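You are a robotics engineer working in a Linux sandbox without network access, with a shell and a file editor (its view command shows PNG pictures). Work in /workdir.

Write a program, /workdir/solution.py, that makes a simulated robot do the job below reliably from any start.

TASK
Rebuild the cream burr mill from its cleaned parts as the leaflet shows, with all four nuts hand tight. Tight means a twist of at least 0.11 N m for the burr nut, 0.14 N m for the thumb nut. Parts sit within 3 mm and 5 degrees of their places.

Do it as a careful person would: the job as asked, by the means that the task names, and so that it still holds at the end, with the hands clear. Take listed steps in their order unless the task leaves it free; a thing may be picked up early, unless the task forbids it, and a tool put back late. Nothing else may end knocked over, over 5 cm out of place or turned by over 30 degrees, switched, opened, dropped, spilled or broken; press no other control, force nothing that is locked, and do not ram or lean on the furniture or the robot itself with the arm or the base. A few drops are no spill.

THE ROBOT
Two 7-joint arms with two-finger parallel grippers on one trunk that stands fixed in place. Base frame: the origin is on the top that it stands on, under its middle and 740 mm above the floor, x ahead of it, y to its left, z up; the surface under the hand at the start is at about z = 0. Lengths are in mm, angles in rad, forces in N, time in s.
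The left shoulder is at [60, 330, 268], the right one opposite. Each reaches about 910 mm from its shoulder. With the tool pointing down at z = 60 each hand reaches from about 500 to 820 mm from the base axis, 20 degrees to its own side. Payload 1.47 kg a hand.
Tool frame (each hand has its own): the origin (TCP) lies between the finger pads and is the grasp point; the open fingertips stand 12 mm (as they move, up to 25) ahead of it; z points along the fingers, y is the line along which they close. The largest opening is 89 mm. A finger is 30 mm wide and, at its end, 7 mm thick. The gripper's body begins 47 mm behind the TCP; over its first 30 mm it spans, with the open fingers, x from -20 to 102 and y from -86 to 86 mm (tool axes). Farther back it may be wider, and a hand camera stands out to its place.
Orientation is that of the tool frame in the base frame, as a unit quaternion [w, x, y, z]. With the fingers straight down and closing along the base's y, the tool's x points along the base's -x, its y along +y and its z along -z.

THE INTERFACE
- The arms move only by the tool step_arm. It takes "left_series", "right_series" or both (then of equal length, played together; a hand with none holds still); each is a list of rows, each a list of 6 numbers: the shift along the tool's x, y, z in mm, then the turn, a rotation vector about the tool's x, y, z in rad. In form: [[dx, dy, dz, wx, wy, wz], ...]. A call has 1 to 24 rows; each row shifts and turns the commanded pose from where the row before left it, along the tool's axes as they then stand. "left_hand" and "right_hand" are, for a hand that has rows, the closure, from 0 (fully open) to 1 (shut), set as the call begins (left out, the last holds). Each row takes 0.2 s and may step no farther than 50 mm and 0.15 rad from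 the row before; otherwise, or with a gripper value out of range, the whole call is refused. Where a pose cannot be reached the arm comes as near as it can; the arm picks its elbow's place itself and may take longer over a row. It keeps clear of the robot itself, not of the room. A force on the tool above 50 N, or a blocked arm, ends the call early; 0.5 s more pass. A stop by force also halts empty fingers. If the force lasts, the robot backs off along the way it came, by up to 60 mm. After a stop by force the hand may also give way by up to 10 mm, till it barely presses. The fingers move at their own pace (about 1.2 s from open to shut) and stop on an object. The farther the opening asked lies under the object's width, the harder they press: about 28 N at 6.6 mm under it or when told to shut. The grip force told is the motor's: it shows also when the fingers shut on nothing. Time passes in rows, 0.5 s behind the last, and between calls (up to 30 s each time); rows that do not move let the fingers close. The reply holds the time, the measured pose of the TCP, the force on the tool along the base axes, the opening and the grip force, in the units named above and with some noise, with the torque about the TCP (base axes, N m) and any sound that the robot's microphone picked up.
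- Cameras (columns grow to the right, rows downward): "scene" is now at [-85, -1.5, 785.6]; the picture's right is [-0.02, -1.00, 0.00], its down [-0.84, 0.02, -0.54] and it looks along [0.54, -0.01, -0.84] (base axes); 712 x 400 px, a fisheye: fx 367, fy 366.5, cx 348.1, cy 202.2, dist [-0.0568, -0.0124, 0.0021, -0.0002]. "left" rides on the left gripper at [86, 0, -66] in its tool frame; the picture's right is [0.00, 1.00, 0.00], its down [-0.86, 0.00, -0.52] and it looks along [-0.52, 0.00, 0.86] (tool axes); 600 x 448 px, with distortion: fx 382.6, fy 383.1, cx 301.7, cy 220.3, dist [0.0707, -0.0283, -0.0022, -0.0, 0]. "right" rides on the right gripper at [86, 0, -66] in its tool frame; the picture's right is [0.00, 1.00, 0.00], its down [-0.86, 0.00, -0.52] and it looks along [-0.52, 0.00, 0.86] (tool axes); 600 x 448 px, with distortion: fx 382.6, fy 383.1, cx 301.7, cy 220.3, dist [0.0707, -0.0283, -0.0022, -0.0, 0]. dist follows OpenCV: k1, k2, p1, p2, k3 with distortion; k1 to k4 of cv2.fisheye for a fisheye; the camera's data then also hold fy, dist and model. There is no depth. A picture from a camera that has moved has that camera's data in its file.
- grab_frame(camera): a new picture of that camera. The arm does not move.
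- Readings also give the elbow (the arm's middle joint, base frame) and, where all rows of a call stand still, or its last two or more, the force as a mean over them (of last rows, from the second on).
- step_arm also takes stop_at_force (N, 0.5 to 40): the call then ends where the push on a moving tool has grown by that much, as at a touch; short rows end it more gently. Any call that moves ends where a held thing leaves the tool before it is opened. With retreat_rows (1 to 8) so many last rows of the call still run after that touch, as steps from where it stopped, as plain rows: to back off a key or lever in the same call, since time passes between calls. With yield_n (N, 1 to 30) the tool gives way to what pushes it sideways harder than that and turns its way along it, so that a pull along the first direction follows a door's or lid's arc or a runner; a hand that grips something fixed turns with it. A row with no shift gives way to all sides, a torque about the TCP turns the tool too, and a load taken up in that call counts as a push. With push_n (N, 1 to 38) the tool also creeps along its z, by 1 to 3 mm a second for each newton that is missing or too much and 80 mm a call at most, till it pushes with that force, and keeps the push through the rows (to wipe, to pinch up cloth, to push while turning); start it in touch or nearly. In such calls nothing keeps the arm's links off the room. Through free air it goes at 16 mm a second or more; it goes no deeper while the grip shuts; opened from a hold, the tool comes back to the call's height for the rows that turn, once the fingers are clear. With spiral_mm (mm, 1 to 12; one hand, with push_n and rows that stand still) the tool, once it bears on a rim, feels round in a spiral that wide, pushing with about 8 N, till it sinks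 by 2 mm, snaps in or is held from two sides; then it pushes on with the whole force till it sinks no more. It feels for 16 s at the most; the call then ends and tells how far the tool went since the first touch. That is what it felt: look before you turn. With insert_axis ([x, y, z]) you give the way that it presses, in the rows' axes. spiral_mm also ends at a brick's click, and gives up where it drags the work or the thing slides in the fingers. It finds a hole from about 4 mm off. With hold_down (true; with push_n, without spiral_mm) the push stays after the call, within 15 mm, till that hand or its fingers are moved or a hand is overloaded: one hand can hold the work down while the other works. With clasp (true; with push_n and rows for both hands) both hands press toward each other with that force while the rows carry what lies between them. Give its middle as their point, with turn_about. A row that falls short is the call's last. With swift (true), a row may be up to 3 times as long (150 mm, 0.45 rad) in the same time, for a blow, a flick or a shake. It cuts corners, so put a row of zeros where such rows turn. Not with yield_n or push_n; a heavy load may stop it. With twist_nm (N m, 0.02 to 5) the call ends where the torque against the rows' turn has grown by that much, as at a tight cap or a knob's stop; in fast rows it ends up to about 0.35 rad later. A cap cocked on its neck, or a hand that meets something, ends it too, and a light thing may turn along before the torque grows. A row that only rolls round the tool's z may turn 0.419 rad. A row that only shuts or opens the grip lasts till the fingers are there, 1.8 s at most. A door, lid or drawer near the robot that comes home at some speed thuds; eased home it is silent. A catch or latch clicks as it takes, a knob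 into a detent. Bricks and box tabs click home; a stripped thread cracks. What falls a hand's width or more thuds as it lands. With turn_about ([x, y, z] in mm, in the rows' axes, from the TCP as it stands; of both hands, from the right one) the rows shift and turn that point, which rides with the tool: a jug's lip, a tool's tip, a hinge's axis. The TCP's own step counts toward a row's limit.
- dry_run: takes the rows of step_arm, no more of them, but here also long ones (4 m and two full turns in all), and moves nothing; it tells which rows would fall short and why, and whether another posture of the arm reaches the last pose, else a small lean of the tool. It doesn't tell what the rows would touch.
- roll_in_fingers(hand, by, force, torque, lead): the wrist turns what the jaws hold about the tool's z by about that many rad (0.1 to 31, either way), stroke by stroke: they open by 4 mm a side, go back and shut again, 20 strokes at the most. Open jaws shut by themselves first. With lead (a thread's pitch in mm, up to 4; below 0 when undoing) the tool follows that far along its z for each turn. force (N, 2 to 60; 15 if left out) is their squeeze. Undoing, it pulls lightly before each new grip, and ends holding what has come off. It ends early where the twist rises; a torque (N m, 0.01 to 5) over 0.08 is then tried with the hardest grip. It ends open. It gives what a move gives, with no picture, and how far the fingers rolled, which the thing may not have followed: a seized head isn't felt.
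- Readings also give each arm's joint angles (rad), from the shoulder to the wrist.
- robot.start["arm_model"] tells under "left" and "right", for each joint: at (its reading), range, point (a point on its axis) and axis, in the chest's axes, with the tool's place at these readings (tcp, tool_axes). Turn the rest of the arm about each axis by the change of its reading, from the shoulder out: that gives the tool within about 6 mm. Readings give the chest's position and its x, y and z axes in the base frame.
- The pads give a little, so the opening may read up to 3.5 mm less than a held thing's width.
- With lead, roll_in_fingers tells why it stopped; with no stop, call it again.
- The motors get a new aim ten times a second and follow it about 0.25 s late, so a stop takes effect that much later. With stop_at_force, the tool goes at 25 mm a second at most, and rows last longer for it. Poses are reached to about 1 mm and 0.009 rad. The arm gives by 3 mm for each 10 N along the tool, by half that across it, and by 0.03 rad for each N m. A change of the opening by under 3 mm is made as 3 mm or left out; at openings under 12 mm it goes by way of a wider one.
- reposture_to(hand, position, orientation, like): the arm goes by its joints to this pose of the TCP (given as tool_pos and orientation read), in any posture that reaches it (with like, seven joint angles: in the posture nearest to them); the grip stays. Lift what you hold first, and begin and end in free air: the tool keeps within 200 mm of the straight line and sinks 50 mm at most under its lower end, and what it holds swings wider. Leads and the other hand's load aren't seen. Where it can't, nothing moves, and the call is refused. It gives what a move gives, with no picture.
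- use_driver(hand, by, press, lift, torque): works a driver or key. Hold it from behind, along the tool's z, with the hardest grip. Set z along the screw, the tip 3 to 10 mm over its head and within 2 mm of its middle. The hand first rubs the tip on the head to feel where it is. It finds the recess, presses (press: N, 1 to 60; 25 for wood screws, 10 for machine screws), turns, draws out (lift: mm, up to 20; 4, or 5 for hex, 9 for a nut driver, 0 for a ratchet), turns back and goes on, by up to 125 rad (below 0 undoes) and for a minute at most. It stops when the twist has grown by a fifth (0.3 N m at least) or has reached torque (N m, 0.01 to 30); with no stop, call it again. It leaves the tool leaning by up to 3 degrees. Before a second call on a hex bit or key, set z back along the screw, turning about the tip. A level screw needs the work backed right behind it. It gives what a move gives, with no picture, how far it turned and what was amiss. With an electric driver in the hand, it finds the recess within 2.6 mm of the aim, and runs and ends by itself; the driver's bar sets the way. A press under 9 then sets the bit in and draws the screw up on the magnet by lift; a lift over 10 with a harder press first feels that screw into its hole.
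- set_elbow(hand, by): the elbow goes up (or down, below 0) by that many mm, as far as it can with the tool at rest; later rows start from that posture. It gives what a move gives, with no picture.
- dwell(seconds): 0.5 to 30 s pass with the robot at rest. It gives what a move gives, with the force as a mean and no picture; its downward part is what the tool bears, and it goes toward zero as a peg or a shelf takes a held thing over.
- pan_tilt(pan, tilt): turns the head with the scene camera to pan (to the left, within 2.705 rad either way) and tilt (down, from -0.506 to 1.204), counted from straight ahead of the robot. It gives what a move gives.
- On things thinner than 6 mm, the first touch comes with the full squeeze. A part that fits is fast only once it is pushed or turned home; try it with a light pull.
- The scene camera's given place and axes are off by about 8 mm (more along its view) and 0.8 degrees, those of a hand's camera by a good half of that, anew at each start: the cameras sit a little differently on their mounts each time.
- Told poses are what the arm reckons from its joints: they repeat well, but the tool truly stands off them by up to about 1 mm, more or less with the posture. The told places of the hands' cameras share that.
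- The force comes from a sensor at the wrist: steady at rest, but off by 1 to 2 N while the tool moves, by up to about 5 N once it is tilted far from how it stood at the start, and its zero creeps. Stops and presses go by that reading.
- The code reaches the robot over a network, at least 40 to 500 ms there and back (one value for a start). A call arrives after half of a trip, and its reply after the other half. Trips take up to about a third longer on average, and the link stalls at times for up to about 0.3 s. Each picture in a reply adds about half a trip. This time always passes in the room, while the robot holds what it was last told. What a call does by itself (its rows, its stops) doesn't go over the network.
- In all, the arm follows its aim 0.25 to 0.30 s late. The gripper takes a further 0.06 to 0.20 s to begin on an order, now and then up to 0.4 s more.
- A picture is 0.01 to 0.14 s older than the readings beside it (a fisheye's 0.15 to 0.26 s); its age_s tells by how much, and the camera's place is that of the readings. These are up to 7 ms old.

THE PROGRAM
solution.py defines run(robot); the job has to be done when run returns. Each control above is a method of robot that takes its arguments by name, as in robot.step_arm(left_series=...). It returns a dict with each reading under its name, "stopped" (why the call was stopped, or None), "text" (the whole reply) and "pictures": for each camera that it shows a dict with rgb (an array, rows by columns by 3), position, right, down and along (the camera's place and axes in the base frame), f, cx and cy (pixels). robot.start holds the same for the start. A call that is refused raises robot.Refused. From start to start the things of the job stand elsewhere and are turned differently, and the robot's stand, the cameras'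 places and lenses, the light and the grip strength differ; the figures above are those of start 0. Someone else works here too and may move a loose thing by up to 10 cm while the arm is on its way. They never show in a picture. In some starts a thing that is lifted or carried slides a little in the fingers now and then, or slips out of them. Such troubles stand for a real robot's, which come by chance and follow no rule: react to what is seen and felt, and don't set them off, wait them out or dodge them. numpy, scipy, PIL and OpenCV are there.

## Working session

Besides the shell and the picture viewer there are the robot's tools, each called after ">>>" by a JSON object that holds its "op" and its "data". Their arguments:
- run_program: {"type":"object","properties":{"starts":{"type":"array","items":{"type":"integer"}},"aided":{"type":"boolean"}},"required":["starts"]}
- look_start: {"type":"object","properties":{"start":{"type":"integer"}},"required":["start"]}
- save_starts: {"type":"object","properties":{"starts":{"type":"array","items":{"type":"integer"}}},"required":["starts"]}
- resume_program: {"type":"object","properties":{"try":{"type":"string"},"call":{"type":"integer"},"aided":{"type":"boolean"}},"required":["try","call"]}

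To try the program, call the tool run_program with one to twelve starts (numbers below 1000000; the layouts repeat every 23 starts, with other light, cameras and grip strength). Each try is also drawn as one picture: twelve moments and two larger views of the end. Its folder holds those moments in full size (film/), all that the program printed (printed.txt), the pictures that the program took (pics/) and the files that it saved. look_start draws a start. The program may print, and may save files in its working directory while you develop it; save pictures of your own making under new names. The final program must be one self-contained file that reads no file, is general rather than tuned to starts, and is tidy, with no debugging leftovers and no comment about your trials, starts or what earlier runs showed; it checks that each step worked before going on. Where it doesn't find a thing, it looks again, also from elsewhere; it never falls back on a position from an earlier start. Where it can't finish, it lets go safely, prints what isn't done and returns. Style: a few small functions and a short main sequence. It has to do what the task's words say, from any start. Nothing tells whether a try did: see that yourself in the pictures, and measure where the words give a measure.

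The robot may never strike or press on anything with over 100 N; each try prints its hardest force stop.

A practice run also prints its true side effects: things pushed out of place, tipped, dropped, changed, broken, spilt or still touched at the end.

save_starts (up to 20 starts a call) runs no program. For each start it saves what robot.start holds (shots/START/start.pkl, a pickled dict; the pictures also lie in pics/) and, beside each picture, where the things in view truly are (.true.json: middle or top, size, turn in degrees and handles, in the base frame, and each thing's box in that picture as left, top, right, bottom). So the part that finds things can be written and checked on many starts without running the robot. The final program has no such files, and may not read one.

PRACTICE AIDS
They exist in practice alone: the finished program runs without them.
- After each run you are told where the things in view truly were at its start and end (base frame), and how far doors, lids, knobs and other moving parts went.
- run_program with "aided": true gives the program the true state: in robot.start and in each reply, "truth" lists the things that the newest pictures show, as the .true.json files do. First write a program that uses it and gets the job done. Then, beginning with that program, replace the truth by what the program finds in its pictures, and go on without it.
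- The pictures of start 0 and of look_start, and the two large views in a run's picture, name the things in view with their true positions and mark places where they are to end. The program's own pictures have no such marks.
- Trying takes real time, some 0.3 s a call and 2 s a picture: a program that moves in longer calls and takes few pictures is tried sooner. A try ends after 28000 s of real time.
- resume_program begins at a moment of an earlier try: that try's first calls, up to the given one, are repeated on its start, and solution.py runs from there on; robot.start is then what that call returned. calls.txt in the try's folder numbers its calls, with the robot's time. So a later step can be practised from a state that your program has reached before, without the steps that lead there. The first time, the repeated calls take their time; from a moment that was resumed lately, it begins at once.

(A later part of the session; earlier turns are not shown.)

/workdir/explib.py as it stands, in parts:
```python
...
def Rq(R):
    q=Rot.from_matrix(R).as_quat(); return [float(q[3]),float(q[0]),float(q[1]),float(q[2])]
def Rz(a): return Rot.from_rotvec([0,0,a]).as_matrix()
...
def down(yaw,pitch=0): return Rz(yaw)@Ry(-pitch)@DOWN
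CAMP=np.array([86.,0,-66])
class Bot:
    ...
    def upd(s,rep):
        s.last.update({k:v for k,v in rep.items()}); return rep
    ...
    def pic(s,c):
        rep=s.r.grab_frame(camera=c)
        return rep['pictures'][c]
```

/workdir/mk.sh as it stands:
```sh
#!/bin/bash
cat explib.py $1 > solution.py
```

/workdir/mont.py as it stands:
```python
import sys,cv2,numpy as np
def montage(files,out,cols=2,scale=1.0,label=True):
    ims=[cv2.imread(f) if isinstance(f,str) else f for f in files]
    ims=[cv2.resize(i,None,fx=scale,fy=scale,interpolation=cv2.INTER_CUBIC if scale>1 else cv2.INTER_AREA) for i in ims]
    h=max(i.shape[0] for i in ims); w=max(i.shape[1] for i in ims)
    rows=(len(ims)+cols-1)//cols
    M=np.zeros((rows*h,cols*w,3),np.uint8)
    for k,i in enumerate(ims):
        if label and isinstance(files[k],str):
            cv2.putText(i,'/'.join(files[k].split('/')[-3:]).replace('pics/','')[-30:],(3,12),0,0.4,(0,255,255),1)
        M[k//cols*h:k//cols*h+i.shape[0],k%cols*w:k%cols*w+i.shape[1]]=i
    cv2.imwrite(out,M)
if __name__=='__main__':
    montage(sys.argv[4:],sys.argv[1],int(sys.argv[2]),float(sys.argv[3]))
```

View /workdir/v/a.png

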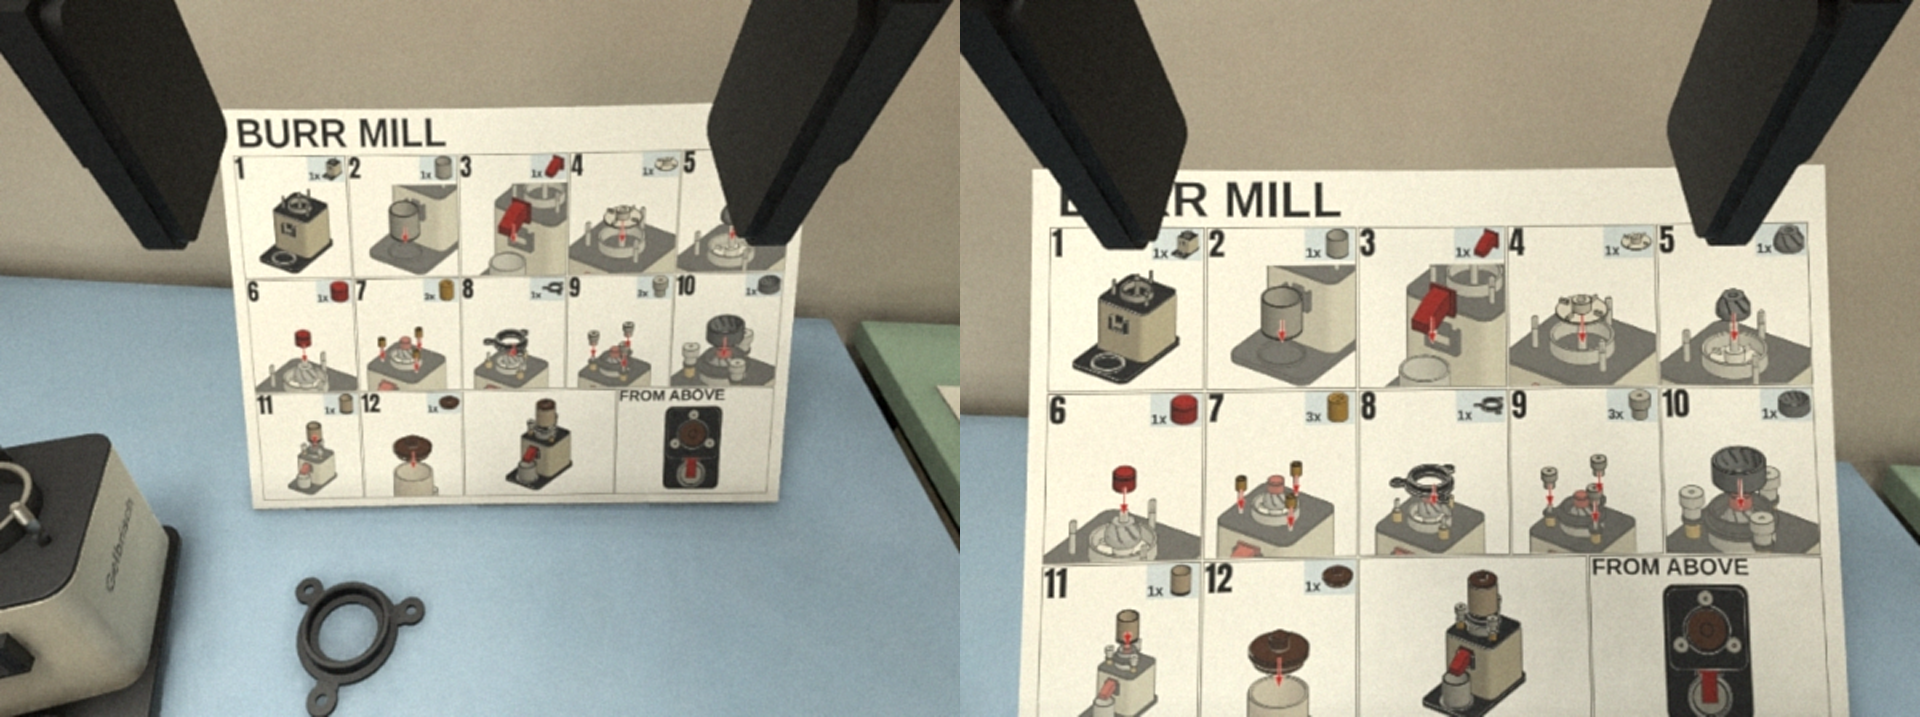

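View /workdir/v/b.png

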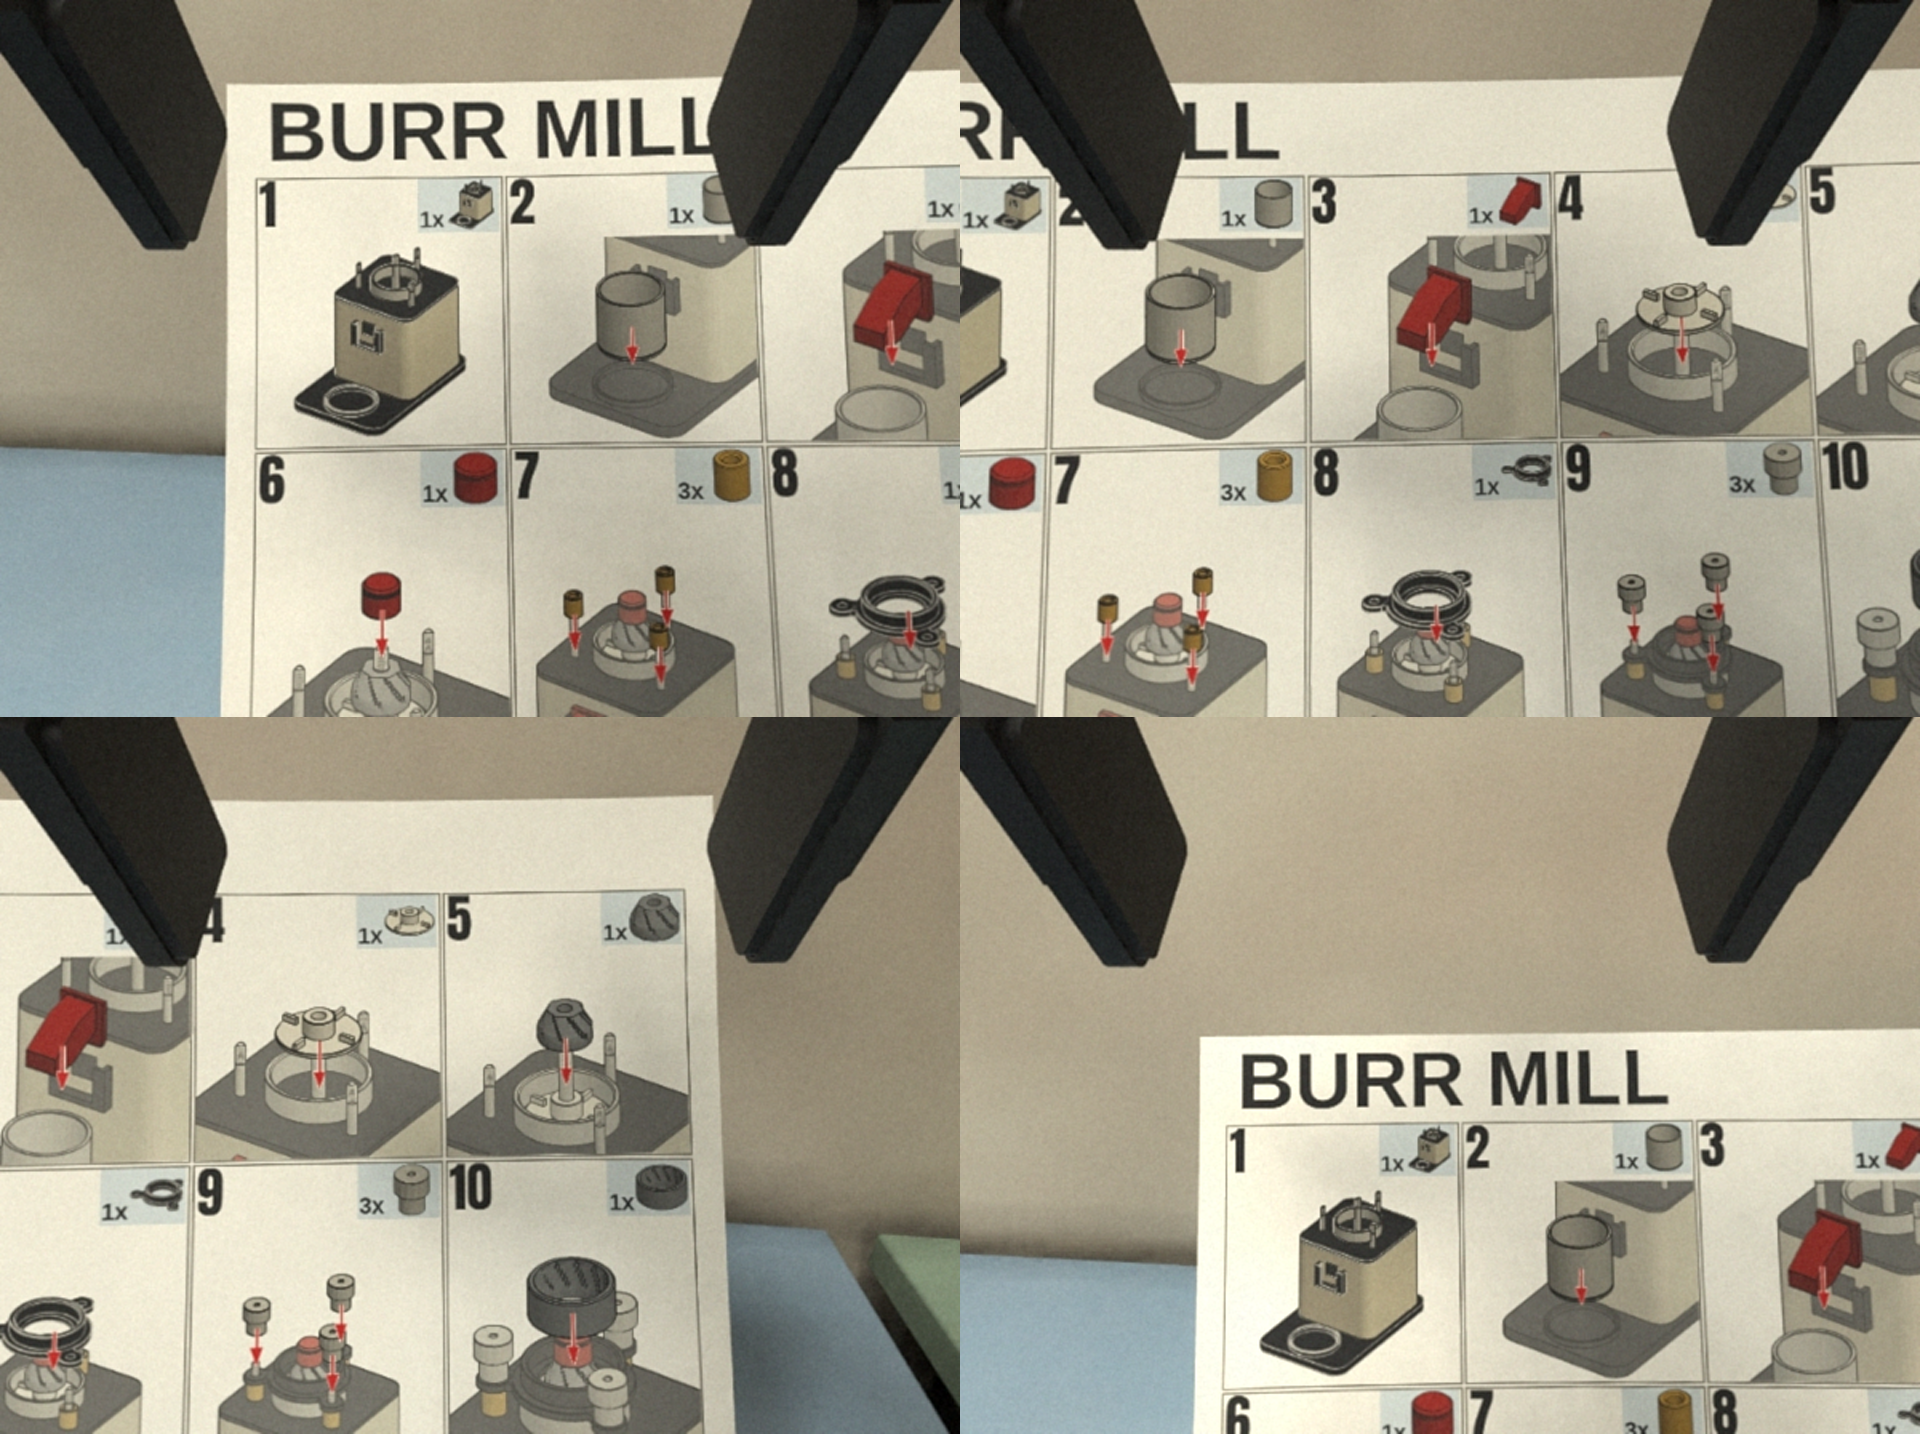

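```bash
cd /workdir; cat > kin0.py <<'E'
import pickle,numpy as np
from explib import *
def fk(m,q):
    R=np.eye(3);t=np.zeros(3);pts=[];axs=[]
    for i in range(7):
        a=np.array(m['axis'][i]);a/=np.linalg.norm(a);p=np.array(m['point'][i])
        pts.append(R@p+t);axs.append(R@a)
        Ri=Rot.from_rotvec(a*(q[i]-m['at'][i])).as_matrix()
        t=t+R@(p-Ri@p);R=R@Ri
    return R@np.array(m['tcp'])+t+[0,0,268],R@np.array(m['tool_axes']).T,np.array(pts),np.array(axs)
D=[pickle.load(open(f'shots/{s}/start.pkl','rb')) for s in range(40)]
for h in ('left','right'):
    for s in (0,1,6):
        m=D[s]['arm_model'][h]
        p,R,pts,axs=fk(m,np.zeros(7)); print(h,s,p,'\n',R.round(4).tolist(),'\n',pts.round(1).tolist(),'\n',axs.round(4).tolist())
    m=D[0]['arm_model'][h]
    print(np.array([fk(m,d[h+'_joint angles'])[0]-d[h+'_tool_pos'] for d in D[:10]]))
for d in D[:23]: print(d['left_joint angles'],d['right_joint angles'])
E
python3 kin0.py
```

```text
left 0 [ -40.97  329.99 1150.44] 
 [[-1.0, -0.0, 0.0001], [0.0, -1.0, -0.0001], [0.0001, -0.0001, 1.0]] 
 [[60.0, 330.0, 0.0], [60.0, 330.0, 0.0], [60.0, 330.0, 293.1], [112.5, 330.0, 293.1], [35.0, 330.0, 635.6], [35.0, 330.0, 635.6], [-41.0, 330.0, 732.6]] 
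 [[0.0, 0.0, -1.0], [0.0, 1.0, 0.0], [0.0, -0.0, -1.0], [0.0, 1.0, -0.0], [0.0, -0.0001, -1.0], [-0.0, 1.0, 0.0], [-0.0001, 0.0001, -1.0]]
left 1 [ -40.96  330.   1150.27] 
 [[-1.0, 0.0, -0.0002], [-0.0, -1.0, 0.0], [-0.0002, 0.0, 1.0]] 
 [[60.0, 330.0, 0.0], [60.0, 330.0, 0.0], [60.0, 330.0, 293.0], [112.5, 330.0, 293.0], [35.0, 330.0, 635.5], [35.0, 330.0, 635.5], [-41.0, 330.0, 732.5]] 
 [[0.0, 0.0, -1.0], [-0.0001, 1.0, 0.0], [0.0001, 0.0, -1.0], [-0.0, 1.0, -0.0], [0.0001, -0.0, -1.0], [-0.0001, 1.0, -0.0], [0.0002, -0.0, -1.0]]
left 6 [ -41.06  330.   1150.25] 
 [[-1.0, -0.0001, 0.0001], [0.0001, -1.0, 0.0], [0.0001, 0.0, 1.0]] 
 [[60.0, 330.0, 0.0], [60.0, 330.0, 0.0], [60.0, 330.0, 293.1], [112.5, 330.0, 293.0], [35.0, 330.0, 635.5], [35.0, 330.0, 635.5], [-41.0, 330.0, 732.5]] 
 [[0.0, 0.0, -1.0], [-0.0, 1.0, 0.0], [-0.0001, -0.0, -1.0], [0.0001, 1.0, 0.0], [-0.0001, -0.0, -1.0], [0.0001, 1.0, 0.0], [-0.0001, -0.0, -1.0]]
[[ 0.39  0.53 -0.28]
 [-0.17 -0.07  0.11]
 [-0.8  -0.81 -0.56]
 [-0.35  0.6  -0.5 ]
 [ 0.38  0.53  0.4 ]
 [ 0.62 -0.03  0.23]
 [-0.31 -0.14  0.29]
 [ 0.72 -0.03 -0.11]
 [ 0.2  -0.46 -0.47]
 [-0.19 -0.43 -0.04]]
right 0 [ -40.86 -329.93 1150.3 ] 
 [[-1.0, 0.0001, 0.0], [-0.0001, -1.0, -0.0001], [0.0, -0.0001, 1.0]] 
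 [[60.0, -330.0, 0.0], [60.0, -330.0, 0.0], [60.0, -330.0, 293.0], [112.5, -329.9, 293.1], [35.1, -330.0, 635.6], [35.1, -330.0, 635.6], [-40.8, -330.0, 732.5]] 
 [[0.0, 0.0, 1.0], [-0.0001, 1.0, 0.0], [-0.0, 0.0, 1.0], [-0.0001, 1.0, 0.0], [-0.0, -0.0, 1.0], [-0.0001, 1.0, 0.0], [0.0, -0.0001, 1.0]]
right 1 [ -41.07 -329.97 1150.3 ] 
 [[-1.0, -0.0001, -0.0001], [0.0001, -1.0, -0.0001], [-0.0001, -0.0001, 1.0]] 
 [[60.0, -330.0, 0.0], [60.0, -330.0, 0.0], [60.0, -330.0, 293.0], [112.5, -330.0, 293.0], [34.9, -330.0, 635.6], [34.9, -330.0, 635.6], [-41.1, -330.0, 732.5]] 
 [[0.0, 0.0, 1.0], [0.0001, 1.0, 0.0], [0.0, -0.0, 1.0], [0.0001, 1.0, 0.0], [-0.0001, -0.0, 1.0], [0.0002, 1.0, 0.0001], [-0.0001, -0.0001, 1.0]]
right 6 [ -40.96 -330.02 1150.31] 
 [[-1.0, -0.0001, 0.0001], [0.0001, -1.0, -0.0001], [0.0001, -0.0001, 1.0]] 
 [[60.0, -330.0, 0.0], [60.0, -330.0, 0.0], [60.0, -330.1, 293.0], [112.6, -330.0, 293.0], [35.1, -330.0, 635.4], [35.1, -330.0, 635.4], [-41.0, -330.0, 732.5]] 
 [[0.0, 0.0, 1.0], [0.0, 1.0, 0.0], [0.0001, 0.0, 1.0], [0.0, 1.0, 0.0], [0.0001, -0.0, 1.0], [0.0001, 1.0, 0.0], [0.0001, -0.0001, 1.0]]
[[ 0.01 -0.1   0.31]
 [-0.3  -0.08  0.15]
 [ 0.02  0.41 -0.26]
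 [-0.49  0.23 -0.48]
 [-0.02 -0.14  0.4 ]
 [-0.12  0.17  0.69]
 [ 0.01  0.1  -0.08]
 [ 0.45 -0.21 -0.14]
 [-0.63 -0.02 -0.15]
 [-0.15  0.28  0.25]]
[0.724, 0.138, 0.185, 1.656, -0.026, 1.351, -2.227] [-0.953, -0.459, 0.527, 2.042, 0.225, 1.503, 2.655]
[0.623, -0.005, 0.166, 1.595, 0.002, 1.552, -2.353] [-0.974, -0.38, 0.529, 2.0, 0.188, 1.477, 2.646]
[0.552, 0.225, 0.215, 1.475, -0.047, 1.449, -2.375] [-1.052, -0.536, 0.541, 2.206, 0.272, 1.414, 2.522]
[-1.569, -0.368, 1.192, 1.922, 0.347, 1.374, 2.669] [0.648, -0.209, 0.026, 2.053, 0.007, 1.299, -2.47]
[0.717, 0.045, 0.12, 1.801, -0.005, 1.297, -2.3] [1.021, -0.92, -0.562, 2.248, -0.443, 1.714, -2.553]
[-1.066, -0.422, 0.349, 1.998, 0.14, 1.543, 2.393] [0.557, 0.188, 0.178, 1.541, -0.033, 1.414, -2.405]
[-1.517, -0.262, -0.028, 1.962, -0.007, 1.44, 1.599] [0.866, -0.105, 0.072, 1.716, 0.009, 1.531, -2.203]
[0.75, 0.11, 0.136, 1.698, -0.016, 1.335, -2.253] [-1.508, -0.26, -0.035, 1.951, -0.01, 1.452, 1.6]
[-0.815, -0.689, 0.239, 2.112, 0.154, 1.703, 2.532] [0.747, 0.33, 0.077, 1.428, -0.026, 1.386, -2.318]
[-0.899, -0.445, 0.25, 2.15, 0.11, 1.426, 2.457] [-1.033, -0.56, 0.78, 2.073, 0.382, 1.491, 2.775]
[-0.934, -0.264, 0.515, 1.92, 0.131, 1.456, 2.695] [0.497, 0.157, 0.202, 1.422, -0.033, 1.564, -2.442]
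[0.726, 0.059, 0.122, 1.768, -0.007, 1.316, -2.292] [1.04, -0.86, -0.583, 2.248, -0.433, 1.655, -2.546]
[1.112, -0.674, -0.62, 2.155, -0.372, 1.564, -2.536] [0.148, 0.188, 0.38, 1.442, -0.07, 1.525, -2.616]
[0.716, 0.166, 0.208, 1.438, -0.033, 1.541, -2.222] [-0.995, -0.602, 0.41, 2.22, 0.23, 1.487, 2.47]
[0.754, 0.031, 0.077, 1.742, -0.002, 1.368, -2.311] [-1.098, -0.415, 0.487, 2.175, 0.195, 1.342, 2.454]
[0.96, -0.045, 0.024, 1.672, 0.0, 1.511, -2.157] [-0.953, -0.606, 0.539, 2.208, 0.298, 1.475, 2.616]
[0.782, -0.635, -0.429, 2.199, -0.25, 1.538, -2.705] [0.838, -0.286, -0.178, 1.946, -0.049, 1.482, -2.468]
[0.834, -0.525, -0.466, 2.288, -0.234, 1.337, -2.663] [1.733, -0.408, -1.136, 1.97, -0.377, 1.367, -2.431]
[0.51, 0.251, 0.19, 1.447, -0.047, 1.447, -2.442] [-1.175, -0.356, 0.574, 2.121, 0.197, 1.328, 2.463]
[0.892, -0.576, -0.304, 2.182, -0.162, 1.515, -2.498] [1.152, -0.314, -0.641, 2.087, -0.192, 1.314, -2.557]
[1.676, -0.653, -1.025, 1.841, -0.546, 1.66, -2.436] [0.983, -0.398, -0.328, 2.066, -0.126, 1.457, -2.445]
[0.869, -0.367, -0.229, 1.967, -0.08, 1.532, -2.485] [1.105, -0.48, -0.419, 2.014, -0.188, 1.571, -2.414]
[0.595, 0.182, 0.115, 1.421, -0.021, 1.541, -2.429] [-1.101, -0.421, 0.511, 1.894, 0.201, 1.618, 2.524]
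```

```bash
cd /workdir; cat >> explib.py <<'E'
PTS=np.array([[0,0,0],[0,0,0],[0,0,293],[52.5,0,293],[-25,0,635.5],[-25,0,635.5],[-101,0,732.5]])
LO=np.array([-3.054,-2.024,-3.054,-0.052,-3.054,-1.658,-3.054]);HI=np.array([3.054,2.059,3.054,3.159,3.054,3.106,3.054])
def fk(h,q):
    sg=-1 if h=='left' else 1
    R=np.eye(3);t=np.array([60,-330*sg,268.]);pts=[];axs=[]
    for i in range(7):
        a=np.array([0,0,sg*1.]) if i%2==0 else np.array([0,1.,0]);p=PTS[i]
        pts.append(R@p+t);axs.append(R@a)
        Ri=Rot.from_rotvec(a*q[i]).as_matrix()
        t=t+R@(p-Ri@p);R=R@Ri
    return R@np.array([-101,0,882.3])+t,R@np.diag([-1.,-1,1]),np.array(pts),np.array(axs)
def ik(h,p,R):
    sg=-1 if h=='left' else 1
    az=np.arctan2(p[1]+330*sg,p[0]-60)*sg
    best=None
    for q7 in (-2,0,2):
        q=np.array([az,0,0,1.9,0,1.3,q7]);
        for it in range(80):
            pp,RR,pts,axs=fk(h,q)
            e=np.r_[(p-pp)/300,Rot.from_matrix(R@RR.T).as_rotvec()]
            J=np.vstack([np.cross(axs,pp-pts).T/300,axs.T])
            Ji=J.T@np.linalg.inv(J@J.T+1e-4*np.eye(6))
            g=np.zeros(7);g[2]=-q[2]*0.3*(it<70)
            dq=Ji@e+(np.eye(7)-Ji@J)@g
            q=np.clip(q+dq*min(1,0.4/np.abs(dq).max()),LO+.03,HI-.03)
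        if np.linalg.norm(e)<2e-3 and (best is None or abs(q[2])+abs(q[4])*.3<abs(best[2])+abs(best[4])*.3): best=q
    return best
def jgo(b,h,p,R):
    p=np.array(p,float);q=ik(h,p,R)
    if q is None: print('no ik',p); return False
    t=b.last['clock']
    try: rep=b.upd(b.r.reposture_to(hand=h,position=[float(x) for x in p],orientation=Rq(R),like=[float(x) for x in q]))
    except b.r.Refused as e:
        print('refused',p,e); return False
    print('jgo',h,p,'dq',np.array(rep[h+'_joint angles'])-q,'dp',np.array(rep[h+'_tool_pos'])-p,'t',round(rep['clock']-t,1),rep['stopped'])
    return True
def view(c,az,el,dist,off=0.0):
    """tool pose so that the point c is seen from azimuth az, tilt el from vertical; off = angle below the optical axis"""
    d=np.array([np.cos(az)*np.sin(el),np.sin(az)*np.sin(el),np.cos(el)])
    R=down(az+np.pi,el-0.543-off)
    return np.array(c)+d*dist-R@CAMP,R
E
cat > e2.py <<'E'
import time
def run(robot):
    b=Bot(robot); P=[]
    t0=time.time()
    for pan,tilt in [(0,1.2),(0,0.6),(1.0,0.9),(2.0,0.9),(2.7,1.1),(-1,0.9),(-2,0.9),(-2.7,1.1)]:
        rep=b.upd(robot.pan_tilt(pan=pan,tilt=tilt)); print(rep['clock'],rep['pictures'].keys(),rep['head pan, tilt'],time.time()-t0)
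        P.append(('scene',b.pic('scene'),dict(b.last,pictures=None)))
    def snap(name,h):
        rep=robot.grab_frame(camera=h)
        P.append((name,rep['pictures'][h],dict(rep,pictures=None)))
    T={t['name']:t for t in robot.start['truth']}
    print([k for k in T])
    h='right'
    m=np.array([416,-218,0.]); yaw=np.radians(-106)
    front=Rz(yaw)@np.array([0,-1,0]); fa=np.arctan2(front[1],front[0])
    top=m-front*35+[0,0,160]
    jgo(b,'left',[330,250,350],down(0.3))
    for az in (0,0.8,1.6,2.4,-2.4,-1.6,-0.8):
        p,R=view(top,fa+np.pi+az,0.6,230)
        if jgo(b,h,p,R): snap('milltop',h)
    for az in (-0.8,0,0.8,1.6):
        p,R=view(top,fa+np.pi+az,0.8,150,0.1)
        if jgo(b,h,p,R): snap('milltop',h)
    p,R=view(top,fa+np.pi,0.0,150,-0.35)
    if jgo(b,h,p,R): snap('milltop',h)
    p,R=view(top-front*-70,fa+np.pi,0.0,160,-0.35)
    if jgo(b,h,p,R): snap('millfront',h)
    jgo(b,h,[330,-400,400],down(2.))
    h='left'
    jgo(b,h,[300,0,350],down(-1.))
    fr=m+front*35+[0,0,95]
    for az,el,d in ((-1.2,0.8,230),(-0.9,1.0,200),(-0.5,0.9,190),(-1.0,0.5,220)):
        p,R=view(fr,fa+az,el,d,0.1)
        if jgo(b,h,p,R): snap('millfront',h)
    jgo(b,h,[250,0,350],down(-1.))
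    for name,c in (('chute',[544,-63,17]),('sweeper',[317,-91,7]),('cup',[135,-108,26]),('nut',[177,42,9]),('stopper',[328,176,15]),('tube',[422,234,35])):
        c=np.array(c,float)
        for az,el,d,off in ((1.6,0.1,170,-0.42),(1.6,1.0,190,0.3),(0.9,0.75,150,0.2)):
            if name=='chute': az+=0.4
            if name=='tube': d+=40; 
            if name in('tube','stopper'): az-=2
            p,R=view(c,az,el,d,off)
            if el<0.2: jgo(b,h,[p[0],p[1],220],R)
            if jgo(b,h,p,R): snap(name,h)
        jgo(b,h,[p[0],p[1],220],R)
    print(time.time()-t0)
    pickle.dump(P,open('pics.pkl','wb'))
E
./mk.sh e2.py
```

```text
(no output)
```

>>> {"op": "run_program", "data": {"starts": [2], "aided": true}}

```text
start 2: the program ran to its end; ended at 153 s after 99 calls; force stops 0; side effects: none; picture: runs/005_start2/film.png
truly, at the start (base frame, mm): burr mill middle [416.0, -218.0, 86.0], turned -106.0 degrees; dosing cup middle [135.0, -108.0, 26.0], turned -9.0 degrees; chute middle [544.0, -63.0, 17.0], turned 77.0 degrees; sweeper wheel middle [317.0, -91.0, 7.0], turned -90.0 degrees; cone burr middle [184.0, -222.0, 10.0], turned 46.0 degrees; burr carrier middle [354.0, -415.0, 8.0], turned 48.0 degrees; spacer middle [448.0, -506.0, 8.0], turned 155.0 degrees; bean tube middle [422.0, 234.0, 35.0], turned -76.0 degrees; bean tube stopper middle [328.0, 176.0, 15.0], turned 106.0 degrees; burr nut middle [177.0, 42.0, 9.0], turned 14.0 degrees; thumb nut middle [374.0, -593.0, 13.0], turned 116.0 degrees; thumb nut middle [363.0, -646.0, 13.0], turned 77.0 degrees; leaflet middle [583.0, -607.0, 133.0], turned -93.0 degrees
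truly, at the end (base frame, mm): burr mill middle [416.0, -218.0, 86.0], turned -106.0 degrees; dosing cup middle [135.0, -108.0, 26.0], turned -9.0 degrees; chute middle [544.0, -63.0, 17.0], turned 77.0 degrees; sweeper wheel middle [317.0, -91.0, 7.0], turned -90.0 degrees; cone burr middle [184.0, -222.0, 10.0], turned 46.0 degrees; burr carrier middle [354.0, -415.0, 8.0], turned 48.0 degrees; ring burr middle [232.0, -391.0, 11.0], turned 110.0 degrees; spacer middle [448.0, -506.0, 8.0], turned 155.0 degrees; spacer middle [168.0, -386.0, 8.0], turned -153.0 degrees; bean tube middle [422.0, 234.0, 35.0], turned -76.0 degrees; bean tube stopper middle [328.0, 176.0, 15.0], turned 106.0 degrees; burr nut middle [177.0, 42.0, 9.0], turned 14.0 degrees; thumb nut middle [374.0, -593.0, 13.0], turned 116.0 degrees; thumb nut middle [363.0, -646.0, 13.0], turned 77.0 degrees
0.] dp [ 0.53  0.26 -0.19] t 1.5 None
jgo left [315.11 -26.41  57.92] dq [-0.04  0.    0.04  0.   -0.   -0.   -0.  ] dp [ 0.39  0.11 -0.32] t 2.6 None
jgo left [326.81 -78.63  51.36] dq [-0.  0.  0. -0. -0.  0.  0.] dp [ 0.49 -0.17 -0.16] t 2.9 None
jgo left [326.81 -78.63 220.  ] dq [-0.02 -0.    0.02  0.   -0.   -0.    0.  ] dp [ 0.19  0.63 -0.2 ] t 2.2 None
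refused [ 136.97 -175.46  220.  ] it found no way there; nothing moved
refused [ 136.97 -175.46  127.19] it found no way there; nothing moved
jgo left [133.11 -43.41  76.92] dq [-0.02 -0.    0.02  0.   -0.01  0.    0.01] dp [-0.31  0.61  0.28] t 3.2 None
jgo left [144.81 -95.63  70.36] dq [-0.04  0.    0.04  0.   -0.01  0.    0.01] dp [-0.11  0.33 -0.06] t 2.4 None
jgo left [144.81 -95.63 220.  ] dq [-0.07 -0.    0.07  0.    0.01 -0.   -0.  ] dp [-0.11  0.13  0.2 ] t 2.2 None
jgo left [178.97 -25.46 220.  ] dq [-0.09 -0.    0.08 -0.    0.02  0.   -0.02] dp [0.43 0.26 0.1 ] t 1.7 None
jgo left [178.97 -25.46 110.19] dq [-0.11 -0.    0.11  0.    0.02  0.   -0.01] dp [0.03 0.76 0.01] t 1.5 None
jgo left [175.11 106.59  59.92] dq [-0.02 -0.    0.04  0.    0.06 -0.   -0.04] dp [-0.31  0.51 -0.12] t 2.4 None
jgo left [186.81  54.37  53.36] dq [-0.04  0.    0.05 -0.    0.02  0.01 -0.02] dp [0.19 0.03 0.14] t 2.1 None
jgo left [186.81  54.37 220.  ] dq [-0.05 -0.    0.04 -0.    0.03  0.   -0.02] dp [-0.01  0.43  0.5 ] t 2.5 None
jgo left [265.84 202.28 220.  ] dq [-0.01  0.    0.01 -0.    0.01  0.   -0.01] dp [0.36 0.52 0.1 ] t 3.2 None
jgo left [265.84 202.28 116.19] dq [-0.02  0.    0.02 -0.    0.01  0.   -0.01] dp [0.26 0.22 0.31] t 1.6 None
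jgo left [387.52 150.84  65.92] dq [ 0.01  0.   -0.02 -0.    0.    0.   -0.  ] dp [ 0.18  0.66 -0.22] t 2.5 None
jgo left [335.16 161.93  59.36] dq [-0.01 -0.    0.01  0.   -0.    0.    0.  ] dp [-0.26  0.37  0.24] t 2.4 None
jgo left [335.16 161.93 220.  ] dq [-0.02 -0.    0.02 -0.    0.01  0.   -0.01] dp [-0.16  0.27  0.2 ] t 2.4 None
jgo left [363.52 258.73 220.  ] dq [-0. -0.  0.  0. -0.  0.  0.] dp [-0.32  0.77 -0.4 ] t 1.6 None
jgo left [363.52 258.73 175.99] dq [-0. -0.  0.  0. -0.  0. -0.] dp [-0.72  0.37 -0.19] t 1.3 None
jgo left [512.52 195.73 107.53] dq [-0.04  0.    0.05 -0.   -0.01  0.    0.01] dp [ 0.48 -0.43 -0.53] t 2.5 None
jgo left [441.53 195.63 108.62] dq [-0.12 -0.    0.12  0.01  0.01 -0.01 -0.  ] dp [-0.33  0.17  0.28] t 2.5 None
jgo left [441.53 195.63 220.  ] dq [ 0. -0. -0.  0.  0. -0.  0.] dp [-0.03  0.27  0.2 ] t 1.9 None
89.58728313446045
```

```bash
cd /workdir; head -42 runs/005_start2/printed.txt | cut -c1-220; python3 -c "
import pickle
from mont import montage
P=pickle.load(open('runs/005_start2/pics.pkl','rb'))
print([p[0] for p in P])
g=lambda L:[p[1]['rgb'][...,::-1].copy() for p in L]
montage(g(P[:8]),'v/a.png',2,1.2)
montage(g([p for p in P if p[0]=='milltop']),'v/b.png',3,1)
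montage(g([p for p in P if p[0]=='millfront']),'v/c.png',3,1)
montage(g([p for p in P[8:] if p[0][:4]!='mill']),'v/d.png',3,1)
"
```

```text
1.5 dict_keys([]) [0.002, 1.199] 0.8433034420013428
3.7 dict_keys([]) [0.002, 0.6] 2.9017229080200195
6.2 dict_keys([]) [1.0, 0.901] 4.913976430892944
8.7 dict_keys([]) [2.0, 0.901] 6.854074239730835
11.0 dict_keys([]) [2.698, 1.101] 8.822574377059937
15.3 dict_keys([]) [-0.998, 0.901] 11.634682893753052
17.9 dict_keys([]) [-2.0, 0.901] 13.470653772354126
20.3 dict_keys([]) [-2.7, 1.098] 15.117136478424072
['burr mill', 'dosing cup', 'chute', 'sweeper wheel', 'cone burr', 'burr carrier', 'spacer', 'bean tube', 'bean tube stopper', 'burr nut', 'thumb nut', 'leaflet']
jgo left [330. 250. 350.] dq [-0.01 -0.    0.01  0.    0.   -0.   -0.01] dp [-0.5  0.6 -0.2] t 2.7 None
jgo right [ 488.33 -238.74  288.83] dq [-0.06 -0.    0.06  0.    0.   -0.   -0.01] dp [ 0.17  0.64 -0.03] t 3.4 None
jgo right [ 484.56 -207.62  288.83] dq [-0.08 -0.    0.08  0.    0.01 -0.   -0.01] dp [-0.36  0.42 -0.03] t 2.4 None
jgo right [ 459.6  -188.65  288.83] dq [-0.09 -0.    0.09  0.    0.01 -0.   -0.01] dp [-0.5  -0.25  0.17] t 2.4 None
jgo right [ 428.61 -193.33  288.83] dq [ 0.04 -0.   -0.04  0.01 -0.01 -0.01  0.01] dp [-0.31  0.03 -0.13] t 2.6 None
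jgo right [ 413.62 -245.6   288.83] dq [-0.04 -0.    0.04 -0.    0.02 -0.   -0.01] dp [ 0.28 -0.1  -0.03] t 6.7 None
jgo right [ 437.43 -266.    288.83] dq [-0.01 -0.    0.01  0.    0.   -0.   -0.  ] dp [-0.23  0.2  -0.03] t 2.7 None
jgo right [ 468.64 -263.13  288.83] dq [ 0.02  0.   -0.02 -0.   -0.01  0.    0.  ] dp [0.26 0.03 0.07] t 2.5 None
jgo right [ 455.47 -238.53  212.76] dq [ 0.02 -0.   -0.02  0.   -0.   -0.    0.  ] dp [-0.27 -0.07 -0.16] t 1.9 None
jgo right [ 461.51 -231.05  212.76] dq [ 0.02  0.   -0.02 -0.    0.    0.   -0.  ] dp [ 0.19  0.25 -0.26] t 2.4 None
jgo right [ 460.35 -221.51  212.76] dq [-0.02 -0.    0.02  0.    0.   -0.   -0.  ] dp [-0.25  0.11  0.24] t 2.4 None
jgo right [ 452.7  -215.69  212.76] dq [-0.03 -0.    0.03  0.    0.   -0.   -0.01] dp [-0.4   0.29 -0.06] t 2.4 None
jgo right [ 380.68 -207.87  228.73] dq [-0.03  0.    0.02 -0.    0.02 -0.   -0.01] dp [-0.08  0.27 -0.53] t 3.5 None
jgo right [ 313.39 -188.58  238.73] dq [-0. -0.  0.  0.  0.  0.  0.] dp [-0.39 -0.32  0.17] t 1.8 None
jgo right [ 330. -400.  400.] dq [-0.01 -0.    0.   -0.    0.   -0.   -0.01] dp [-0.3 -0.5  0.7] t 2.6 None
no ik [300.   0. 350.]
jgo left [ 375.98 -138.91  203.5 ] dq [-0.01  0.    0.01  0.   -0.01 -0.    0.01] dp [ 0.02  0.01 -0.5 ] t 7.0 None
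jgo left [ 357.68 -148.59  171.28] dq [-0.    0.    0.01 -0.   -0.    0.    0.  ] dp [ 0.02 -0.31 -0.18] t 2.2 None
jgo left [ 347.58 -174.    171.13] dq [-0.03 -0.    0.03  0.   -0.01 -0.    0.01] dp [-0.28  0.4  -0.43] t 7.9 None
jgo left [ 373.8  -179.85  210.49] dq [ 0.01 -0.   -0.01  0.    0.   -0.   -0.  ] dp [-0.1  -0.25 -0.09] t 7.9 None
no ik [250.   0. 350.]
jgo left [ 572.08 -124.37  220.  ] dq [ 0.02  0.   -0.06 -0.01  0.06  0.   -0.02] dp [-0.58 -0.83 -0.4 ] t 3.2 None
jgo left [ 572.08 -124.37  118.19] dq [ 0.01  0.   -0.02 -0.    0.02  0.   -0.01] dp [0.22 0.07 0.21] t 2.3 None
jgo left [517.11  -4.24  67.92] dq [-0.01 -0.    0.01  0.   -0.01 -0.    0.01] dp [-0.51  0.24  0.18] t 2.9 None
jgo left [548.22 -47.79  61.36] dq [ 0.01  0.   -0.01 -0.01  0.01  0.01 -0.01] dp [-0.02 -0.51  0.04] t 2.2 None
jgo left [548.22 -47.79 220.  ] dq [ 0.01  0.   -0.02 -0.    0.01 -0.   -0.  ] dp [ 0.28 -0.11 -0.3 ] t 2.8 None
jgo left [ 318.97 -158.46  220.  ] dq [-0.05 -0.    0.06  0.   -0.02 -0.    0.01] dp [ 0.43 -0.04  0.4 ] t 2.7 None
jgo left [ 318.97 -158.46  108.19] dq [-0. -0.  0.  0. -0. -0. -0.] dp [ 0.53  0.26 -0.19] t 1.5 None
jgo left [315.11 -26.41  57.92] dq [-0.04  0.    0.04  0.   -0.   -0.   -0.  ] dp [ 0.39  0.11 -0.32] t 2.6 None
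jgo left [326.81 -78.63  51.36] dq [-0.  0.  0. -0. -0.  0.  0.] dp [ 0.49 -0.17 -0.16] t 2.9 None
jgo left [326.81 -78.63 220.  ] dq [-0.02 -0.    0.02  0.   -0.   -0.    0.  ] dp [ 0.19  0.63 -0.2 ] t 2.2 None
refused [ 136.97 -175.46  220.  ] it found no way there; nothing moved
refused [ 136.97 -175.46  127.19] it found no way there; nothing moved
['scene', 'scene', 'scene', 'scene', 'scene', 'scene', 'scene', 'scene', 'milltop', 'milltop', 'milltop', 'milltop', 'milltop', 'milltop', 'milltop', 'milltop', 'milltop', 'milltop', 'milltop', 'milltop', 'millfront', 'millfront', 'millfront', 'millfront', 'millfront', 'chute', 'chute', 'chute', 'sweeper', 'sweeper', 'sweeper', 'cup', 'cup', 'nut', 'nut', 'nut', 'stopper', 'stopper', 'stopper', 'tube', 'tube', 'tube']
```

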